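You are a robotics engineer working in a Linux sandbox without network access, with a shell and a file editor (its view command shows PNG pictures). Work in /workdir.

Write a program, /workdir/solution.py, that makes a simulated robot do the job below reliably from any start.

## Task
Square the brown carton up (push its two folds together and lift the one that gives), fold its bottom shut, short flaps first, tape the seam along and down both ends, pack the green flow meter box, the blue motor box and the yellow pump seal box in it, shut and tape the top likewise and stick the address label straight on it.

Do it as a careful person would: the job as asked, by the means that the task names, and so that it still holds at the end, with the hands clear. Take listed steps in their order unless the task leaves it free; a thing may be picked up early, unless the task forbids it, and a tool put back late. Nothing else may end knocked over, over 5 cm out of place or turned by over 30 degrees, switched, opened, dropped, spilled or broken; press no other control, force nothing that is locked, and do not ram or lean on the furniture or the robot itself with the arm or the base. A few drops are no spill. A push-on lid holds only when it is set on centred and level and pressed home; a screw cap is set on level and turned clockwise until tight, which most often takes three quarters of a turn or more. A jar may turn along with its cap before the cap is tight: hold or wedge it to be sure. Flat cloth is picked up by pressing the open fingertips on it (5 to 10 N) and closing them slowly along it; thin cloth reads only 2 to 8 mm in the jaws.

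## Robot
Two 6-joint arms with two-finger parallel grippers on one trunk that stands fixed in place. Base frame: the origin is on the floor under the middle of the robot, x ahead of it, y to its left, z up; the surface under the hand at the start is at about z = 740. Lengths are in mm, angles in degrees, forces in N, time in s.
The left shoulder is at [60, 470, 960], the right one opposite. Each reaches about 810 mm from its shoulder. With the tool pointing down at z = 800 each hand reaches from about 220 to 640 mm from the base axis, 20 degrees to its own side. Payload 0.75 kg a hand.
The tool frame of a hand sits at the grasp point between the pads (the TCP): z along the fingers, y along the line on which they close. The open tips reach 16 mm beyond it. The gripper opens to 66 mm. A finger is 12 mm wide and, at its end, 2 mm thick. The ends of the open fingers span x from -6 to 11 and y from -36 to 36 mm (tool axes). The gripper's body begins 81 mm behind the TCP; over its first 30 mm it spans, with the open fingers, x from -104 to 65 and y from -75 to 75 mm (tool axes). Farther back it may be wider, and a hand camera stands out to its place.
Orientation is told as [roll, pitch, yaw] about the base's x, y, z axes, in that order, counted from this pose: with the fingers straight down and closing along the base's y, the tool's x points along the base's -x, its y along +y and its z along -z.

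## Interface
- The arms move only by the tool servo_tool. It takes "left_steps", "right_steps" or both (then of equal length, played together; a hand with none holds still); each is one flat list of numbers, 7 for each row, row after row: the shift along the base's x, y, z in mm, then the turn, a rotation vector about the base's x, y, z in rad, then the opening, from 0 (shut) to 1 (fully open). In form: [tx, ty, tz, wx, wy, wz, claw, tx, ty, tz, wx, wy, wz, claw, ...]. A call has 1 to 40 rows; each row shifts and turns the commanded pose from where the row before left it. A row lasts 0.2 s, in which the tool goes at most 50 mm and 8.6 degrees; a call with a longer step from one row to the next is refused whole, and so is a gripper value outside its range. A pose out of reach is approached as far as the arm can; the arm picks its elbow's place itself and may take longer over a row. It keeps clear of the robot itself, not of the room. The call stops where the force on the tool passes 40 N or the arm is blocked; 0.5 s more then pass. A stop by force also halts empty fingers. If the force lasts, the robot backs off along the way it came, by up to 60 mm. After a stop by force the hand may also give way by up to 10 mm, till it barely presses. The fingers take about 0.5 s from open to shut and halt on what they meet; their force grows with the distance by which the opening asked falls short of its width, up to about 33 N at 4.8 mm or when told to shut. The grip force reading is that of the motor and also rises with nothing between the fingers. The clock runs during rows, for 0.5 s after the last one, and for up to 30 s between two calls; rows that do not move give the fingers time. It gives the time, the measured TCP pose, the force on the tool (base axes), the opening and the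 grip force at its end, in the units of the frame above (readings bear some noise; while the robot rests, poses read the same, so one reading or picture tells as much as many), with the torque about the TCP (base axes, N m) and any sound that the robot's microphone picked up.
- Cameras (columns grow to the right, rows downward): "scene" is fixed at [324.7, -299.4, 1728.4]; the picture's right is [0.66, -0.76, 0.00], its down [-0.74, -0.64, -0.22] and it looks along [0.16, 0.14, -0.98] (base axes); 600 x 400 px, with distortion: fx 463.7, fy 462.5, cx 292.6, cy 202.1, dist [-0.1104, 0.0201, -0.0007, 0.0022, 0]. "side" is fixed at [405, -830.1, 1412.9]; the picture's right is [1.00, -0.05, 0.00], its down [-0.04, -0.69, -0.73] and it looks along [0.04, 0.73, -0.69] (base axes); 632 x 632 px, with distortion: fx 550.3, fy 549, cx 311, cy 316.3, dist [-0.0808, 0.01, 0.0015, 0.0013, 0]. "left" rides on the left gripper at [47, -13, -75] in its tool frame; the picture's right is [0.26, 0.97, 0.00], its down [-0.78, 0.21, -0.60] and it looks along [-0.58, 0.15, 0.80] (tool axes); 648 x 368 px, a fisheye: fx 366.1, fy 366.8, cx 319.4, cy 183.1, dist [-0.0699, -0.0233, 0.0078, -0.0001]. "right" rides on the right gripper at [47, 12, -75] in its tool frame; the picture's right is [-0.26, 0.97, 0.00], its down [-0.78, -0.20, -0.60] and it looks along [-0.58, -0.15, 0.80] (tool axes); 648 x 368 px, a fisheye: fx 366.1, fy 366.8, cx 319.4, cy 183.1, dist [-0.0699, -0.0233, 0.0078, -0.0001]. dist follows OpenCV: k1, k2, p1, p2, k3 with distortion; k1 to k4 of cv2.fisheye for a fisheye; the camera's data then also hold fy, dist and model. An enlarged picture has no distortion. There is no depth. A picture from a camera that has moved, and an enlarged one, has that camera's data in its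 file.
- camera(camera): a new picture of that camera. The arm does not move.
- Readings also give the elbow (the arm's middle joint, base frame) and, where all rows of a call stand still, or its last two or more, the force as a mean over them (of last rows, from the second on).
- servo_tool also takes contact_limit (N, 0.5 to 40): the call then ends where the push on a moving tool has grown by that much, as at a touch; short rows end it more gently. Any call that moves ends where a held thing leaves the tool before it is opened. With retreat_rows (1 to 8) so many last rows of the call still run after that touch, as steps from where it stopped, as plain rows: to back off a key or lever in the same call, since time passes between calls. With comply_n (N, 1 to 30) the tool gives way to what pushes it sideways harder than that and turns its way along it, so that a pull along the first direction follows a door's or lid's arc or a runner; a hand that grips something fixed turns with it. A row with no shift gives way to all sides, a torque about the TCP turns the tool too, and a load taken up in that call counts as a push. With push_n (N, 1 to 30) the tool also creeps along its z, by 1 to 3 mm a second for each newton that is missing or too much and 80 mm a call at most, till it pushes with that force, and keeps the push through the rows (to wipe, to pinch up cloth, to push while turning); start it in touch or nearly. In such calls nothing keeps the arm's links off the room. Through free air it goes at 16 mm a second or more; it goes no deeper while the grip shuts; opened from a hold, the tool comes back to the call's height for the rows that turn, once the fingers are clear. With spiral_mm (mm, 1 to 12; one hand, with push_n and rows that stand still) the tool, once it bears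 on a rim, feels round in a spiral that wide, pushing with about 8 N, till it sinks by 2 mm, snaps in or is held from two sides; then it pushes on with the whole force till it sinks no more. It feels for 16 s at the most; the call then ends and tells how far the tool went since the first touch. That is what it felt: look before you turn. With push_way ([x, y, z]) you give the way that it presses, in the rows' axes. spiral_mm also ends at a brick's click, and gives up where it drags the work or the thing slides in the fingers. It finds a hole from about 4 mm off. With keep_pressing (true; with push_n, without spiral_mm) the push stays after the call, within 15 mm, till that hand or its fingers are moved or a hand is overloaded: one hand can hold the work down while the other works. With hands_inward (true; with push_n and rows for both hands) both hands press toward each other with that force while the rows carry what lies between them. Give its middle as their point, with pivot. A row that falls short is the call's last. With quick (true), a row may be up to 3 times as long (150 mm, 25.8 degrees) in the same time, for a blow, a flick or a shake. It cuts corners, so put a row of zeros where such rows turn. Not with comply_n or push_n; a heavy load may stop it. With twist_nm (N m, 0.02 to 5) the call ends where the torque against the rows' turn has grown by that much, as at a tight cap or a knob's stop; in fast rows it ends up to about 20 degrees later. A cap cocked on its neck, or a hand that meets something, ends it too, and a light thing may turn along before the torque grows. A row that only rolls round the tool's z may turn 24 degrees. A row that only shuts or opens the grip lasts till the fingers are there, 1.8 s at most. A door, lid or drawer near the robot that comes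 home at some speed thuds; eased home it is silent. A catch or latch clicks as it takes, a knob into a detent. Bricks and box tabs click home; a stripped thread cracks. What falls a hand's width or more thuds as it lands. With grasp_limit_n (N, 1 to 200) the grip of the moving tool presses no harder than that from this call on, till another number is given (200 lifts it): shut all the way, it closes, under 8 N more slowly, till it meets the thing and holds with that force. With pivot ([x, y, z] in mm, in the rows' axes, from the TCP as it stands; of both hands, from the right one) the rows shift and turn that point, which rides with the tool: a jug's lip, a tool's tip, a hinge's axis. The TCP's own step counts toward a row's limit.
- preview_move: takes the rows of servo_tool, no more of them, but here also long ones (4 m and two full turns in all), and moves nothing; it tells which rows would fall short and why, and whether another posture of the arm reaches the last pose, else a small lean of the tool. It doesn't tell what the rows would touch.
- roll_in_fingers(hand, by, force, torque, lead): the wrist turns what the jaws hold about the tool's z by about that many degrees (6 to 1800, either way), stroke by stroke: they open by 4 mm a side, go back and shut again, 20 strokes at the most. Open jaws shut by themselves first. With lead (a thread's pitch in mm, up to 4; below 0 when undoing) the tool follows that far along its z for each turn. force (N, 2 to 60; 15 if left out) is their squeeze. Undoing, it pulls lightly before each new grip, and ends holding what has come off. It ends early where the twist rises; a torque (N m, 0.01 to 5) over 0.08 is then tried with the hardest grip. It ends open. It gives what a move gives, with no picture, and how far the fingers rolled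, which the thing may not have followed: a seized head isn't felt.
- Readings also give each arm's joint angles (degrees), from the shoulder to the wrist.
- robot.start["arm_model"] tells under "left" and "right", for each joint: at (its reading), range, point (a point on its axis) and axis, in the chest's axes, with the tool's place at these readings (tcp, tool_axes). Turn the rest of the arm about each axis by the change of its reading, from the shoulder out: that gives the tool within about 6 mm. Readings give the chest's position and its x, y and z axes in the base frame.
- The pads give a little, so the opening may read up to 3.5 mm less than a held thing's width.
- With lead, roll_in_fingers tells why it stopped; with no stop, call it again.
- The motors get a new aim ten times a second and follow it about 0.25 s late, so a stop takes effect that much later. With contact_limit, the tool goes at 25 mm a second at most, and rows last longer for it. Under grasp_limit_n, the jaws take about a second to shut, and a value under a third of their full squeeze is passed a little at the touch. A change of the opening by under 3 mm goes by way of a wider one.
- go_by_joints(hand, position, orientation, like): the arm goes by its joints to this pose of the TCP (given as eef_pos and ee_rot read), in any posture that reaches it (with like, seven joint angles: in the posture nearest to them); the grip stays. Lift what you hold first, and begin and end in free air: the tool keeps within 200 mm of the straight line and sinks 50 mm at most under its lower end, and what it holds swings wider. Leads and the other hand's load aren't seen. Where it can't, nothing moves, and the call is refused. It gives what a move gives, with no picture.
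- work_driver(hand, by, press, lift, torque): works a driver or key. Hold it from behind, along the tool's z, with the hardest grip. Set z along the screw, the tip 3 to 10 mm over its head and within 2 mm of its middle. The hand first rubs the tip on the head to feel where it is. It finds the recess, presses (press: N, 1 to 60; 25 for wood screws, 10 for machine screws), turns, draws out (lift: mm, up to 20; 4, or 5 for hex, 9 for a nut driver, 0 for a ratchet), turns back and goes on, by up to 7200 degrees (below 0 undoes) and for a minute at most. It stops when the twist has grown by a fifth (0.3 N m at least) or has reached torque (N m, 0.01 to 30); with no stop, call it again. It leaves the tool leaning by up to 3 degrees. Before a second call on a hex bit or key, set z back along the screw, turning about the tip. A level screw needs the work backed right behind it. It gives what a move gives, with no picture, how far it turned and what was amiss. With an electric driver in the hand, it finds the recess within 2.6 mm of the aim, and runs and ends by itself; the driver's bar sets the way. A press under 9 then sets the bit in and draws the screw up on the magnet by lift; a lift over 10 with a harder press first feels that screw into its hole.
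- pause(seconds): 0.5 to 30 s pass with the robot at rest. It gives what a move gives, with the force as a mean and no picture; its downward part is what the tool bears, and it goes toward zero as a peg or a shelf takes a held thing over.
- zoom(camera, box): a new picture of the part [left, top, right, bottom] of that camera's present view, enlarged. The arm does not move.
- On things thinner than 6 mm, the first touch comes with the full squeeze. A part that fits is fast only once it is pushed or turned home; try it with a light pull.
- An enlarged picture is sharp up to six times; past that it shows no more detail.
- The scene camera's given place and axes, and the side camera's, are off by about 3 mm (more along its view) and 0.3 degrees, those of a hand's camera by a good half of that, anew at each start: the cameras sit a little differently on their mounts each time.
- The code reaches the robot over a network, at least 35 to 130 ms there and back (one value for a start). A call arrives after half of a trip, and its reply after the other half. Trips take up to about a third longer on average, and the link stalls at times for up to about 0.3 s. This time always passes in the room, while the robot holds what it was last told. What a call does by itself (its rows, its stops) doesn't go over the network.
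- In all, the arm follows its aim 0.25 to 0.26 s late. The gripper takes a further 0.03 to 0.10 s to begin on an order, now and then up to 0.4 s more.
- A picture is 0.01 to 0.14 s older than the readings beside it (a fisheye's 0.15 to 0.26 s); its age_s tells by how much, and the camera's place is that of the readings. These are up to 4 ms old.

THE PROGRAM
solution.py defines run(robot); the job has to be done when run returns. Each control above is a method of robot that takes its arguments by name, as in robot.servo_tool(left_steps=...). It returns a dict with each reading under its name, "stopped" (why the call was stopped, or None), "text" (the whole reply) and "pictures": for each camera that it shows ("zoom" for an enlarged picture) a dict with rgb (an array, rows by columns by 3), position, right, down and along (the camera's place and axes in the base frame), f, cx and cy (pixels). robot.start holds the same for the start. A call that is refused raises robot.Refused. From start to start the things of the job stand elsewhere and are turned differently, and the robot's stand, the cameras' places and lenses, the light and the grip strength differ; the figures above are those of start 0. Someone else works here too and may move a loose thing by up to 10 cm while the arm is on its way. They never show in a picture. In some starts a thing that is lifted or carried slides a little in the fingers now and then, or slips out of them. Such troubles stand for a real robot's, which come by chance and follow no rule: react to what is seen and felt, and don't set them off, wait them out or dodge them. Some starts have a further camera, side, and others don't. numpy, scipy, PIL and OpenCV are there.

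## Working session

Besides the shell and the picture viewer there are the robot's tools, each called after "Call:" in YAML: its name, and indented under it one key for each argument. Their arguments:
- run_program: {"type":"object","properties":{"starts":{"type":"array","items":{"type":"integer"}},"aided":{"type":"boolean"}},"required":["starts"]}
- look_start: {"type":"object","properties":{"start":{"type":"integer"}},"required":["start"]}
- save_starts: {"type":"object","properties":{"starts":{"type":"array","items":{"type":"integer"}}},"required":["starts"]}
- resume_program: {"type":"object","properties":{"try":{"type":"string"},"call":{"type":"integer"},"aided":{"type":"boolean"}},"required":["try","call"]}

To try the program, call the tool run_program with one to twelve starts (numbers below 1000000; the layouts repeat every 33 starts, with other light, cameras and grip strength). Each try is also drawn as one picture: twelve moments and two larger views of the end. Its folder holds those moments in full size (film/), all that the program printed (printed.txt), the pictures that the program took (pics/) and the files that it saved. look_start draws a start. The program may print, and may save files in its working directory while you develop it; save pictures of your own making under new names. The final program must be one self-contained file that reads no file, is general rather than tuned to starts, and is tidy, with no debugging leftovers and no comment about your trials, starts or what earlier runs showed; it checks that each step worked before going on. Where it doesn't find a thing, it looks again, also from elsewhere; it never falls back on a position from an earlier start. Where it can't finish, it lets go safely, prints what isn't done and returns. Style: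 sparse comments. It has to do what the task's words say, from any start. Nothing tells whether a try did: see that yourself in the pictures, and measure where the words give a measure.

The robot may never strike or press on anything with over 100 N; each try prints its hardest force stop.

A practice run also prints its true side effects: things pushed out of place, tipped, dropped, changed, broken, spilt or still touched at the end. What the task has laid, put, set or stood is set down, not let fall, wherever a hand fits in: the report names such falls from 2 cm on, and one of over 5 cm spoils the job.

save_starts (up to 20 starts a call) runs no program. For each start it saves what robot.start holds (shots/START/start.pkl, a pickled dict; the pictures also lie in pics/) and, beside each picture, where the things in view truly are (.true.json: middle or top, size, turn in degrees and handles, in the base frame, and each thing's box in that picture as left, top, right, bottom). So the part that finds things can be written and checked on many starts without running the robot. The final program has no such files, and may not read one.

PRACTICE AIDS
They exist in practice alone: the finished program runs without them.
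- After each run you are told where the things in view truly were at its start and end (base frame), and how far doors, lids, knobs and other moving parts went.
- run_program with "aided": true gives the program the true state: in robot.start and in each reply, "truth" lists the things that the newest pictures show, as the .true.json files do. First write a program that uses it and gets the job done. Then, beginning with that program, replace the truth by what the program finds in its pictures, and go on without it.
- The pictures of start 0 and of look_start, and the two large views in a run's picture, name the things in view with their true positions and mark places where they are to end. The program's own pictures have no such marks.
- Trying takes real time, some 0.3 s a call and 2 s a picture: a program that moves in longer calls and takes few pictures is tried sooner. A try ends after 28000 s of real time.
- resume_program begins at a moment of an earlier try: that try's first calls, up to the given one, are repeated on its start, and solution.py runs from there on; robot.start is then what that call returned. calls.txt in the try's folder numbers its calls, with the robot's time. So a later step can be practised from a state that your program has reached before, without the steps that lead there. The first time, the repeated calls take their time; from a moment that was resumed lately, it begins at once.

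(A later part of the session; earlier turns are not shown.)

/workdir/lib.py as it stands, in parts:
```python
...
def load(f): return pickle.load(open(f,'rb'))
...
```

View /workdir/v/s.png

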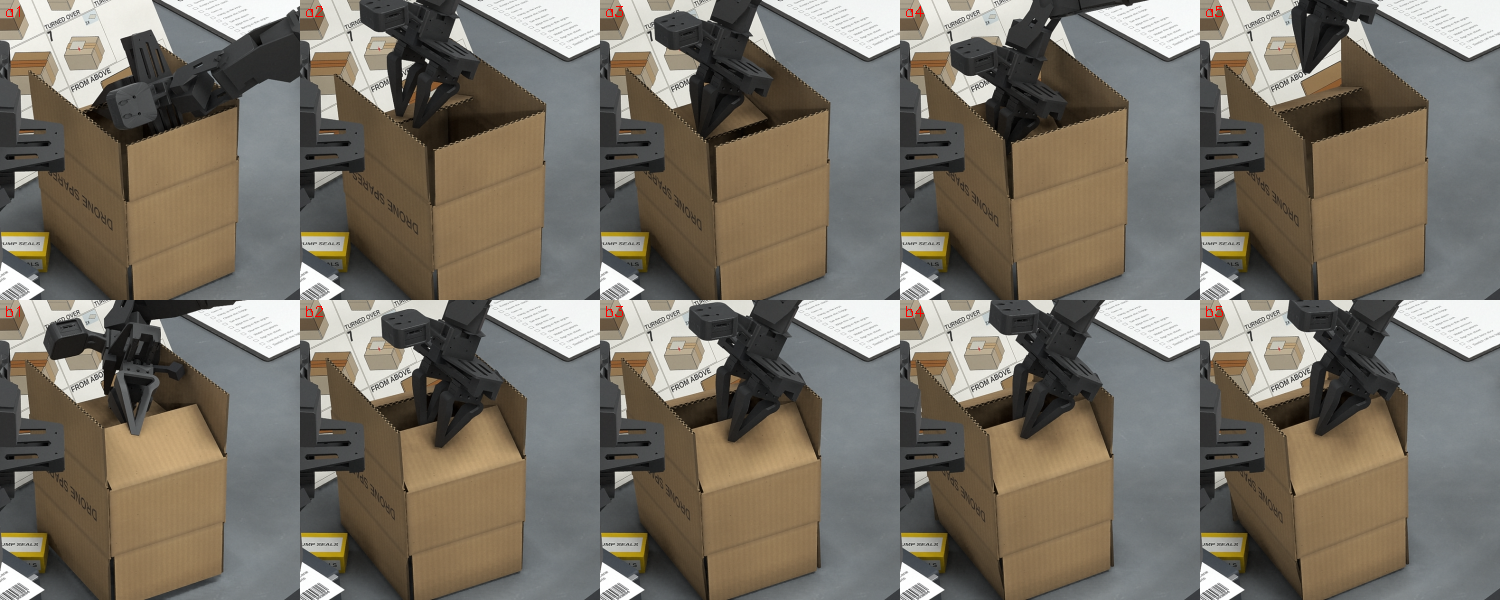

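```bash
cd /workdir && ls && ls runs | tail -30
```

```text
__pycache__
exp_overbend.py
exp_pop.py
lib.py
pics
py
runs
sh.py
shots
solution.py
st
start0
tab.py
v
003_start0
004_start0
005_start21
006_start5
007_start5
008_start5
009_start5
010_start5
011_start5
012_start5
013_start5
014_start5
015_start5
016_start5
017_start5
018_start5
019_start5
020_start5
022_start5
023_start5
024_start5
025_start5
026_start5
027_start5
```

```bash
cd /workdir && cat lib.py && cat solution.py
```

```text
import numpy as np, cv2, json, pickle, os, time
from scipy.spatial.transform import Rotation as Rot
A=np.array
R0=np.diag([-1.,1,-1])
def unit(v): v=A(v,float); return v/np.linalg.norm(v)
def rot(axis,deg): return Rot.from_rotvec(unit(axis)*np.radians(deg)).as_matrix()
X,Y,Z=np.eye(3)
def rpy2R(r): return Rot.from_euler('xyz',r,degrees=True).as_matrix()@R0
def R2rpy(R): return Rot.from_matrix(R@R0.T).as_euler('xyz',degrees=True)
def rv(R): return Rot.from_matrix(R).as_rotvec()
def frame(z,y):
    z=unit(z); y=unit(A(y,float)-z*np.dot(y,z)); return np.column_stack([np.cross(y,z),y,z])
def down(yaw=0,tilt=0,roll=0):
    "tool down, leaning by tilt so that the tip points toward heading yaw; roll about the tool's own axis (as seen from above)"
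    return rot(Z,yaw)@rot(Y,-tilt)@rot(Z,roll)@R0
SH={'left':A([60.,470,960]),'right':A([60.,-470,960])}
L1,OFF,L2,L3=305.9,11.31,300.,199.7
def ik(h,p,R):
    "list of (q0,q1,q3,q4,q5,q6), right-handed about z-up waist"
    w=A(p)-L3*R[:,2]-SH[h]
    a=np.degrees(np.arctan2(w[1],w[0])); r=np.hypot(w[0],w[1]); d=np.linalg.norm(w)
    if d>L1+L2-.5: return []
    el=np.degrees(np.arctan2(r,w[2]))
    b=np.degrees(np.arccos(np.clip((L1*L1+d*d-L2*L2)/(2*L1*d),-1,1))); c=np.degrees(np.arccos(np.clip((L2*L2+d*d-L1*L1)/(2*L2*d),-1,1)))
    q1=el-b-OFF; fa=el+c; q3=fa-q1
    F=rot(Z,a)@rot(Y,fa)
    e=Rot.from_matrix(F.T@R).as_euler('ZYZ',degrees=True)
    s=1 if h=='right' else -1
    w180=lambda x:(x+180)%360-180
    return [A([s*a,q1,q3,s*e[0],e[1],s*e[2]]),A([s*a,q1,q3,s*w180(e[0]+180),-e[1],s*w180(e[2]+180)])]
def fk(h,q):
    s=1 if h=='right' else -1
    B=rot(Z,s*q[0]); e=SH[h]+B@rot(Y,q[1]+OFF)@Z*L1
    F=B@rot(Y,q[1]+q[2]); w=e+F@Z*L2
    R=F@rot(Z,s*q[3])@rot(Y,q[4])@rot(Z,s*q[5])
    return w+R@Z*L3,R,e,w
class Counter:
    def __init__(s,r): s.r=r; s.n=0
    def __getattr__(s,k):
        if k in('Refused','start'): return getattr(s.r,k)
        def f(**kw):
            s.n+=1; return getattr(s.r,k)(**kw)
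        return f
def key(L): return A([L['t'],*L['left_eef_pos'],*L['right_eef_pos']])
class Bot:
    def mark(s,name=''):
        s.last=s.r.pause(seconds=.5)
        pickle.dump((s.cmd,s.grip,s.cams,s.m,s.r.n),open('/workdir/st/'+'_'.join('%.1f'%x for x in key(s.last))+'.pkl','wb')); print('MARK',name,s.r.n,'t',s.last['t'])
    def __init__(s,robot):
        s.r=Counter(robot); s.last=robot.start; s.cams=robot.start['pictures']; s.m={}
        if s.last['t']>0:
            import glob
            best=None
            for f in glob.glob('/workdir/st/*.pkl'):
                k=A([float(x) for x in os.path.basename(f)[:-4].split('_')]); e=np.abs(k-key(s.last)).sum()
                if best is None or e<best[0]: best=(e,f)
            if best[0]>.01: print('state mismatch',best[0])
            s.cmd,s.grip,s.cams,s.m,s.r.n=pickle.load(open(best[1],'rb')); return
        s.cmd={h:s.pose(h) for h in SH}
        s.grip={h:(1. if s.last[h+'_width']>64 else 0.) for h in SH}
    def pose(s,h): return A(s.last[h+'_eef_pos'],float),rpy2R(s.last[h+'_ee_rot'])
    def q(s,h): return np.delete(A(s.last[h+'_joint angles']),2)
    def show(s,h,tag='',q=False):
        L=s.last; p,R=s.pose(h); c=s.cmd[h]
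        I=lambda v:' '.join('%.0f'%x for x in v)
        print(f"{tag} {h[0]} p {I(p)} e {I(p-c[0])} r {I(np.degrees(rv(R@c[1].T)))} F {I(L[h+'_force'])} w{L[h+'_width']:.0f}"+(f" q {I(s.q(h))}" if q else ''))
    def rows(s,h,way,n_list):
        p,R=s.cmd[h]; g=s.grip[h]; out=[]
        for (p1,R1,g1),n in zip(way,n_list):
            dp=(A(p1,float)-p)/n; dw=rv(R1@R.T)/n
            out+=[[*dp,*dw,g1]]*n; p,R=A(p1,float),R1
        return out
    def path(s,ways,v=150,w=35,**kw):
        "ways: {hand:[(p,R,g),...]} of equal length; None keeps"
        W={}
        for h,way in ways.items():
            p,R=s.cmd[h]; g=s.grip[h]; W[h]=[]
            for e in way:
                e=tuple(e)+(None,)*(3-len(e))
                p=p if e[0] is None else A(e[0],float); R=R if e[1] is None else e[1]; g=g if e[2] is None else e[2]
                W[h].append((p,R,g))
        for h in W:
            t=trace(h,[s.cmd[h]]+[w[:2] for w in W[h]],s.q(h))
            if t is None or (t<LIM[0]).any() or (t>LIM[1]).any():
                raise RuntimeError(f'unreachable {h} {[w[0].round() for w in W[h]]} {None if t is None else (t.min(0).round(),t.max(0).round())}')
        N=[]
        for i in range(len(next(iter(W.values())))):
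            n=1
            for h in W:
                a=W[h][i-1] if i else s.cmd[h]; b=W[h][i]
                n=max(n,np.linalg.norm(b[0]-a[0])/(v*.2),np.degrees(np.linalg.norm(rv(b[1]@a[1].T)))/(w*.2))
            N.append(int(np.ceil(n-1e-6)))
        rows={h:s.rows(h,W[h],N) for h in W}
        for k in range(0,sum(N),40):
            s.last=s.r.servo_tool(**{h+'_steps':[float(x) for r in rows[h][k:k+40] for x in r] for h in W},**kw)
            if s.last['stopped']:
                import re
                m=re.search(r'row (\d+)',s.last['stopped']); i=min(k+int(m.group(1))-1 if m else k,sum(N)-1)
                if 'as much as was asked' not in s.last['stopped']: print('STOP',s.last['stopped'])
                for h in W:
                    p,R=s.cmd[h]
                    for r in rows[h][:i]: p=p+r[:3]; R=Rot.from_rotvec(r[3:6]).as_matrix()@R
                    d=A(rows[h][i][:3]); s.grip[h]=rows[h][i][6]
                    if "row's line" in s.last['stopped'] and d@d>0: s.cmd[h]=(p+d*((s.pose(h)[0]-p)@d)/(d@d),R)
                    else: s.cmd[h]=s.pose(h)
                return False
        for h in W: s.cmd[h]=W[h][-1][:2]; s.grip[h]=W[h][-1][2]
        return True
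    def go(s,h,p=None,R=None,g=None,**kw): return s.path({h:[(p,R,g)]},**kw)
    def by(s,h,d,**kw): return s.go(h,s.cmd[h][0]+A(d,float),**kw)
    def cam(s,c,name=None):
        r=s.r.camera(camera=c); s.pic_reply=r; P=r['pictures'][c]
        if name: save(P,name)
        return P
    def zoom(s,c,box,name=None):
        r=s.r.zoom(camera=c,box=[int(b) for b in box]); s.pic_reply=r; P=r['pictures']['zoom']
        if name: save(P,name)
        return P
    def zoom_at(s,c,p,rad,name=None):
        C=s.cams[c]; u=project(C,A([p],float))[0]; k=rad*C['f']/np.linalg.norm(A(p)-C['position']); H,W=C['rgb'].shape[:2]
        return s.zoom(c,[max(0,u[0]-k*W/H),max(0,u[1]-k),min(W,u[0]+k*W/H),min(H,u[1]+k)],name)
def save(P,name):
    cv2.imwrite(name+'.png',P['rgb'][:,:,::-1]); pickle.dump(P,open(name+'.pkl','wb'))
def camR(C): return A([C['right'],C['down'],C['along']],float)
def project(C,P):
    q=(A(P,float)-C['position'])@camR(C).T
    x,y=q[...,0]/q[...,2],q[...,1]/q[...,2]; m=C.get('model')
    if m=='fisheye':
        r=np.hypot(q[...,0],q[...,1])+1e-9; t=np.arctan2(r,q[...,2]); k=C['dist']; t2=t*t
        td=t*(1+t2*(k[0]+t2*(k[1]+t2*(k[2]+t2*k[3])))); x,y=q[...,0]/r*td,q[...,1]/r*td
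    elif m=='radial':
        k1,k2,p1,p2,k3=C['dist']; r2=x*x+y*y; d=1+r2*(k1+r2*(k2+r2*k3))
        x,y=x*d+2*p1*x*y+p2*(r2+2*x*x),y*d+p1*(r2+2*y*y)+2*p2*x*y
    return np.stack([C['cx']+C['f']*x,C['cy']+C.get('fy',C['f'])*y],-1)
def rays(C,uv):
    uv=A(uv,float).reshape(-1,1,2); K=A([[C['f'],0,C['cx']],[0,C.get('fy',C['f']),C['cy']],[0,0,1.]]); m=C.get('model')
    if m=='fisheye': n=cv2.fisheye.undistortPoints(uv,K,A(C['dist'],float))
    else: n=cv2.undistortPoints(uv,K,A(C['dist'],float) if m else None)
    n=n.reshape(-1,2); d=np.c_[n,np.ones(len(n))]@camR(C); return d/np.linalg.norm(d,axis=1)[:,None]
def onz(C,uv,z):
    d=rays(C,uv); return C['position']+d*((z-C['position'][2])/d[:,2])[:,None]
def start_of(n): return pickle.load(open(f'/workdir/shots/{n}/start.pkl','rb'))
def sheet(files,out,cols=3,w=640,h=None):
    ims=[]
    for f in files:
        i=cv2.imread(f) if isinstance(f,str) else f
        s=w/i.shape[1] if h is None else min(w/i.shape[1],h/i.shape[0]); i=cv2.resize(i,None,fx=s,fy=s,interpolation=cv2.INTER_AREA)
        if isinstance(f,str): cv2.putText(i,os.path.basename(f)[:-4],(4,16),0,.5,(0,0,255),1)
        ims.append(i)
    rows=[]
    for k in range(0,len(ims),cols):
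        r=ims[k:k+cols]; H=max(i.shape[0] for i in r); o=np.zeros((H,w*cols,3),np.uint8)
        for j,i in enumerate(r): o[:i.shape[0],j*w:j*w+min(w,i.shape[1])]=i[:,:w]
        rows.append(o)
    cv2.imwrite(out,np.vstack(rows))
np.set_printoptions(suppress=True,precision=2,linewidth=200)
def ortho(C,o,ex,ey,xr,yr,s=1.,grid=0):
    "picture of the plane o+x*ex+y*ey; x to the right, y up"
    xs=np.arange(xr[0],xr[1],1/s); ys=np.arange(yr[1],yr[0],-1/s)
    P=A(o,float)+xs[None,:,None]*A(ex,float)+ys[:,None,None]*A(ey,float)
    u=project(C,P).astype(np.float32); im=cv2.remap(C['rgb'],u[...,0],u[...,1],cv2.INTER_LINEAR)[:,:,::-1].copy()
    if grid:
        for x in range(int(np.ceil(xr[0]/grid))*grid,int(xr[1]),grid):
            cv2.putText(im,str(x),(int((x-xr[0])*s)+2,10),0,.35,(255,255,0),1)
            for y in range(int(np.ceil(yr[0]/grid))*grid,int(yr[1]),grid):
                cv2.circle(im,(int((x-xr[0])*s),int((yr[1]-y)*s)),1,(255,255,0),-1)
                cv2.putText(im,str(y),(0,int((yr[1]-y)*s)+3),0,.35,(255,255,0),1)
    return im
def load(f): return pickle.load(open(f,'rb'))
def truth(r): return {t['name'].replace('brown carton ','').replace('brown carton','C'):t for t in r.get('truth',[])}
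def tshow(r,tag=''):
    T=truth(r); o=[]
    if 'C' in T: c=T['C']; o.append(f"C{[int(x) for x in c['centre']]} y{c['yaw']:.0f} t{c['tilt']}")
    for k in sorted(T):
        if "now" in T[k] and (abs(T[k]["now"])>1 and k not in("back wall",) or k=="left wall"): o.append(''.join(w[0] for w in k.split())+f"={T[k]['now']:.0f}")
    print('   T',tag,' '.join(o))
def gun_pose(r):
    t=truth(r).get('red tape gun')
    return None if t is None else (A(t['centre']),t['yaw'],t['tilt'],A(t['handles'][0]))
LIM=A([[-175,-104,2,-175,-105,-175],[175,70,178,175,126,175.]])
def trace(h,poses,q=None,step=20,astep=5):
    "joint path through poses (nearest branch); None where out of reach"
    out=[]
    for (p0,Ra),(p1,Rb) in zip(poses[:-1],poses[1:]):
        w=rv(Rb@Ra.T); n=int(max(1,np.linalg.norm(A(p1)-p0)/step,np.degrees(np.linalg.norm(w))/astep))
        for t in np.linspace(0,1,n+1):
            S=ik(h,A(p0)+(A(p1)-p0)*t,Rot.from_rotvec(w*t).as_matrix()@Ra)
            if not S: return None
            if q is not None:
                for s in S: s[[3,5]]+=360*np.round((q[[3,5]]-s[[3,5]])/360)
                S.sort(key=lambda s:np.abs(s-q).sum())
            q=S[0]; out.append(q)
    return A(out)
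def gunG(head,lam):
    u=rot(Z,head)@X; l=np.radians(lam); xg=-Z*np.cos(l)-u*np.sin(l); yg=-u*np.cos(l)+Z*np.sin(l); return np.column_stack([xg,yg,np.cross(xg,yg)])
def _goj(s,h,p,R,q):
    s.last=s.r.go_by_joints(hand=h,position=[float(x) for x in p],orientation=[float(x) for x in R2rpy(R)],like=[float(x) for x in np.insert(q,2,0)])
    s.cmd[h]=(A(p,float),R)
    if s.last['stopped']: print('STOP',s.last['stopped']); s.cmd[h]=s.pose(h)
Bot.goj=_goj
import sys; sys.path.insert(0,'/workdir')
from lib import *
def box(b):
    b.cam('scene'); T=truth(b.pic_reply)
    a,c=A(T['C']['centre']),A(T['back wall']['centre']); l,r=A(T['left wall']['centre']),A(T['right wall']['centre'])
    u=unit((l-r)*[1,1,0]); v=unit((a-c)*[1,1,0]); return (a+c)/2,u*np.sign(u[0]),v*np.sign(v[1])
def run(robot):
    b=Bot(robot); h='right'
    def pic(n): b.zoom_at('side',[430,-140,900],190,n); tshow(b.pic_reply,n); b.show(h)
    def fold(hinge,e,side,name,move=np.zeros(3),last=140):
        k=np.cross(e,Z); t=np.cross(Z,e); t=t*np.sign(t[1])
        Rb=down(np.degrees(np.arctan2(t[1],t[0])),side)
        def at(th,r=70): Q=rot(k,th); return hinge+Q@Z*r,Q@Rb
        p,R=at(0)
        b.path({h:[(p-R[:,2]*50,R,1),(p,)]},v=100); b.go(h,g=0.)
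        hinge=hinge+Z*5; b.go(h,*at(0))
        hinge=hinge+move
        b.path({h:[at(0),at(20),at(40),at(62)]},v=50,w=30); pic(name+'1')
        def push(th,r,w,turn): Q=rot(k,th); Qt=rot(k,turn); R=Qt@Rb; return hinge+Q@Z*r+Q@e*2-16*R[:,2]-Qt@e*w/2,R,w/66
        for i in range(1):
            b.path({h:[push(62+j,56,w,62-j*2) for j,w in enumerate((4,8,12,16,20,24,28,32))]+[push(72,56,36,30),push(75,56,36,0)]},v=40,w=25); pic(name+'2')
        hinge=hinge-Z*5
        b.path({h:[push(90,56,20,0),push(100,58,0,0)]},v=40); pic(name+'3')
        b.path({h:[push(th,62,0,0) for th in np.linspace(110,last,4)]},v=40); pic(name+'4')
        b.path({h:[push(120,66,0,0),push(90,66,0,0),(push(90,76,0,0)[0]+Z*110,)]},v=80); pic(name+'5')
    c,u,v=box(b); print(c,u,v); n=np.cross(v,Z)
    b.by(h,[0,0,40])
    fold(c+u*106.7+v*20+Z*47.2,n,25,'a',move=A([45,20,0.]))
    b.mark('far')
    c,u,v=box(b); print(c,u,v); n=np.cross(v,Z)
    fold(c-u*106.7+v*20+Z*47.2,-n,25,'b')
    b.mark('near')
```

```bash
cd /workdir && cat sh.py && cat runs/027_start5/printed.txt | head -80 && cat exp_pop.py exp_overbend.py && cat runs/023_start5/solution.py && cat shots/5/pics/000_scene.true.json | python3 -c "
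import json,sys
for t in json.load(sys.stdin): print(t)" | cut -c1-400
```

```text
#!/usr/bin/env python3
"sh.py [run] pattern [cols] [w]: contact sheet of a run's saved pictures -> v/s.png"
import sys,glob,os
from lib import sheet
a=sys.argv[1:]
runs=sorted(glob.glob('/workdir/runs/*'))
run=runs[-1]
if a[0].isdigit(): run=[r for r in runs if os.path.basename(r).startswith(a[0].zfill(3))][0]; a=a[1:]
fs=[f for p in a[0].split(',') for f in sorted(glob.glob(run+'/'+p+'.png'))]
cols=int(a[1]) if len(a)>1 else 3; w=int(a[2]) if len(a)>2 else 500
sheet(fs,'/workdir/v/s.png',cols,w,w); print(run,len(fs))
state mismatch 0.10000000000002274
[ 395.5 -146.5  871. ] [ 1.   -0.02  0.  ] [0.2  0.98 0.  ]
   T a1 C[472, -42, 872] y169 t90 bbf=-1 btf=1 fbf=-2 lbf=58 lw=87 rw=87
 r p 490 -97 963 e -1 -0 7 r 1 2 1 F 1 1 5 w2
   T a2 C[461, -41, 871] y169 t90 bbf=-1 fbf=-1 lbf=67 lw=87 rbf=-1 rw=87
 r p 478 -104 958 e -1 -3 4 r 0 1 0 F -10 -7 0 w36
   T a3 C[481, -37, 871] y166 t90 bbf=-1 fbf=-1 lbf=93 lw=88 rbf=-1 rw=88
 r p 487 -101 931 e -6 3 7 r 1 1 0 F -5 -2 4 w0
   T a4 C[489, -40, 871] y165 t90 bbf=-1 fbf=-1 lbf=120 lw=87 rbf=-1 rw=87
 r p 500 -105 889 e -10 3 3 r 1 2 1 F -13 -7 2 w0
   T a5 C[489, -41, 871] y165 t90 bbf=-1 fbf=-1 lbf=63 lw=88 rbf=-1 rw=88
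 r p 476 -103 1032 e 1 -2 -13 r -0 3 0 F -0 -1 -6 w0
MARK far 104 t 134.3
[ 464.5 -119.   871. ] [ 0.96 -0.26  0.  ] [0.3  0.95 0.  ]
   T b1 C[486, -37, 881] y164 t92 bbf=-2 fbf=-1 lbf=89 lw=88 rbf=58 rw=88
 r p 423 -92 959 e -3 -2 3 r -0 1 -1 F -13 -6 1 w3
   T b2 C[501, -50, 871] y163 t90 bbf=-1 btf=1 fbf=-1 lbf=63 lw=87 rbf=60 rw=87
 r p 429 -96 957 e -5 3 2 r 1 2 1 F 8 8 5 w36
   T b3 C[505, -46, 872] y163 t90 bbf=-1 btf=-2 fbf=-1 ftf=4 lbf=63 lw=87 rbf=51 rw=87
 r p 427 -89 966 e 7 6 42 r 5 -1 -1 F 9 4 29 w23
STOP stopped in row 6 (right hand): the force on the tool passed its limit at 42 N (the readings are from after the stop); the commanded pose is now the measured one
   T b4 C[508, -40, 871] y163 t90 bbf=-1 btf=-2 fbf=-1 ftf=8 lbf=63 lw=90 rbf=42 rw=90
 r p 427 -80 974 e 0 0 0 r 0 0 0 F -3 -2 4 w19
STOP stopped in row 7 (right hand): the force on the tool passed its limit at 40 N (the readings are from after the stop); the commanded pose is now the measured one
   T b5 C[509, -36, 870] y163 t90 bbf=-1 btf=-2 fbf=-1 ftf=10 lbf=63 lw=92 rbf=38 rw=92
 r p 429 -74 979 e 0 0 0 r 0 0 0 F -4 -2 5 w15
MARK near 119 t 153.6
import sys; sys.path.insert(0,'/workdir')
from lib import *
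def run(robot):
    b=Bot(robot); b.cam('side')
    def tcp(tip,R): return A(tip,float)-16*R[:,2]
    def geo():
        T=truth(b.last if 'truth' in b.last else b.pic_reply); c=A(T['C']['centre']); c[2]=740; yaw=T['C']['yaw']
        return c,rot(Z,yaw)@X,yaw,T['left wall']['now']
    c,u,yaw,th=geo()
    RL=down(yaw,17); RR=down(yaw+180,26)
    pl=tcp(c-125*u,RL); pr=tcp(c+285*u,RR)
    b.path({'left':[(pl+[0,0,65],RL,0),(pl+[0,0,20],)],'right':[(pr+[0,0,65],RR,0),(pr+[0,0,20],)]})
    for h in SH: b.by(h,[0,0,-40],contact_limit=5,v=25)
    L=b.cmd['left'][0]+[0,0,-4]; R=b.cmd['right'][0]+[0,0,-3]
    b.path({'left':[(L+u*25,)],'right':[(R-u*28,)]},v=30)
    for sl,sr,up in ((30,40,15),(34,50,30),(36,60,45),(38,70,60),(38,78,70)):
        b.path({'left':[(L+u*sl,)],'right':[(R-u*sr+[0,0,up],)]},v=30); b.show('right'); 
        if geo()[3]>4: break
    tshow(b.last)
    def arc(th,sq): a=np.radians(th); return R-u*(20+160*(1-np.cos(a))+sq)+Z*160*np.sin(a)
    for th in (40,55):
        b.path({'left':[(L+u*26,down(yaw,17+th*.3))],'right':[(arc(th,10),)]},v=60); tshow(b.last)
    b.path({'right':[(arc(40,0),),(arc(20,-10),),(arc(10,-30),)]},v=60); tshow(b.last)
    b.mark('a')
    c,u,yaw,th=geo()
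    def RH(t): return rot(Z,yaw+90)@rot(X,t)@R0
    def hook(th,t,below,sq):
        a=np.radians(th); R=RH(t); return c+u*(105+160*np.cos(a)-sq)+Z*(4+160*np.sin(a)-below)-16*R[:,2]+33*R[:,1],R
    b.by('right',u*10+Z*70)
    p,R=hook(th,20,0,-25); b.path({'right':[(p+Z*40,R,1),(p-Z*15,)],'left':[(L+u*26,down(yaw,42)),(None,)]})
    for th,t,below,sq in ((th,20,15,12),(40,10,15,10),(60,0,15,10),(75,-12,15,8),(85,-15,28,6)):
        b.go('right',*hook(th,t,below,sq),v=50); b.show('right',th); tshow(b.last)
    b.cam('side','a01')
    b.mark('a')
    b.by('left',[0,40,60]); b.by('left',[0,80,100]); tshow(b.last)
    for th in (100,115,130):
        b.go('right',*hook(th,-15,30,6),v=40); b.show('right'); tshow(b.last)
    b.cam('side','a02')
    b.mark('b')
    for th,below in ((115,22),(100,15),(90,8),(80,8),(70,8)):
        b.go('right',*hook(th,-10,below,0),v=40); tshow(b.last)
    b.by('right',[0,0,60]); tshow(b.last)
    b.cam('side','a03')
    b.mark('c')
import sys; sys.path.insert(0,'/workdir')
from lib import *
def run(robot):
    b=Bot(robot); b.cam('side')
    def geo():
        T=truth(b.last if 'truth' in b.last else b.pic_reply); c=A(T['C']['centre']); c[2]=740; yaw=T['C']['yaw']
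        return c,rot(Z,yaw)@X,yaw,T['left wall']['now']
    b.last=b.r.pause(seconds=.5)
    c,u,yaw,th=geo(); c=c-u*8
    def RH(t): return rot(Z,yaw+90)@rot(X,t)@R0
    def hook(th,t,below,sq):
        a=np.radians(th); R=RH(t); return c+u*(105+160*np.cos(a)-sq)+Z*(4+160*np.sin(a)-below)-16*R[:,2]+33*R[:,1],R
    b.by('right',u*10+Z*70)
    p,R=hook(th,16,0,-33); b.path({'right':[(p+Z*40,R,1),(p-Z*15,)],'left':[(None,down(yaw,42)),(None,)]})
    for th,t,below,sq in ((th,16,12,6),(40,16,12,6),(60,16,14,6),(75,16,20,6),(85,16,26,6)):
        b.go('right',*hook(th,t,below,sq),v=50); b.show('right',th); tshow(b.last)
    b.cam('side','a01')
    b.mark('a')
    b.by('left',[0,40,60]); b.by('left',[0,80,100]); tshow(b.last)
    for th in (100,115,130):
        b.go('right',*hook(th,16,28,6),v=40); b.show('right'); tshow(b.last)
    b.cam('side','a02')
    b.mark('b')
    for th,below in ((115,24),(100,20),(90,14),(80,10),(70,10)):
        b.go('right',*hook(th,15,below,0),v=40); tshow(b.last)
    b.by('right',[0,0,60]); tshow(b.last)
    b.cam('side','a03')
    b.mark('c')
import sys; sys.path.insert(0,'/workdir')
from lib import *
def box(T):
    a,c=A(T['C']['centre']),A(T['back wall']['centre']); l,r=A(T['left wall']['centre']),A(T['right wall']['centre'])
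    return (a+c)/2,unit(l-r)
def run(robot):
    b=Bot(robot); h='right'; b.cam('scene'); T=truth(b.pic_reply)
    p,R=b.cmd[h]; n=R[:,2]; w=A(T['back wall']['centre']); depth=(w-p)@n; print(depth,(w-p)@R)
    W=A([465,-150,740.]); pf=W+[0,-81.75,132+depth]
    b.go('left',[330,200,1050],down(-40,20))
    b.path({h:[(p+Z*110,),(pf+[-40,0,90],rot(Z,-20)@frame(-Z,-n)),(pf+Z*30,R0)]},v=80); b.zoom_at('side',W+Z*130,250,'a0'); tshow(b.pic_reply); b.show(h,'hang',True)
    b.by(h,[0,0,-70],v=25,contact_limit=4); b.show(h,'down'); b.go(h,g=.5); b.by(h,[0,0,100],v=80); b.zoom_at('scene',W+Z*130,200,'a1'); tshow(b.pic_reply)
    b.mark('stand')
    c,u=box(truth(b.pic_reply)); print(c,u); u[2]=0; u=unit(u*np.sign(u[0]))
    hz=c[2]+47.2
    def pt(th,r=68): a=np.radians(th); return c*[1,1,0]+Z*hz+u*105+r*(-u*np.sin(a)+Z*np.cos(a))+5*(u*np.cos(a)+Z*np.sin(a))
    Rf=down(np.degrees(np.arctan2(u[1],u[0])),0)
    b.go(h,pt(0)+u*35+Z*80,Rf,0.); b.go(h,pt(0)+u*35+Z*10); b.show(h,'',True)
    for th in (15,30,45,60,75,90):
        b.go(h,pt(th)+Z*16,v=50); b.zoom_at('side',W+Z*150,200,'b%03d'%th); tshow(b.pic_reply,th); b.show(h)
    b.by(h,[0,0,70],v=60); b.cam('scene'); tshow(b.pic_reply,'free')
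    b.mark('f90')
    for th in (90,110,130,150):
        b.go(h,pt(th,55)+Z*16,v=50); b.cam('scene'); tshow(b.pic_reply,th); b.show(h)
    b.by(h,[0,0,150],v=60); b.zoom_at('side',W+Z*150,200,'c0'); tshow(b.pic_reply,'free')
    b.mark('f150')
time_s
things
```

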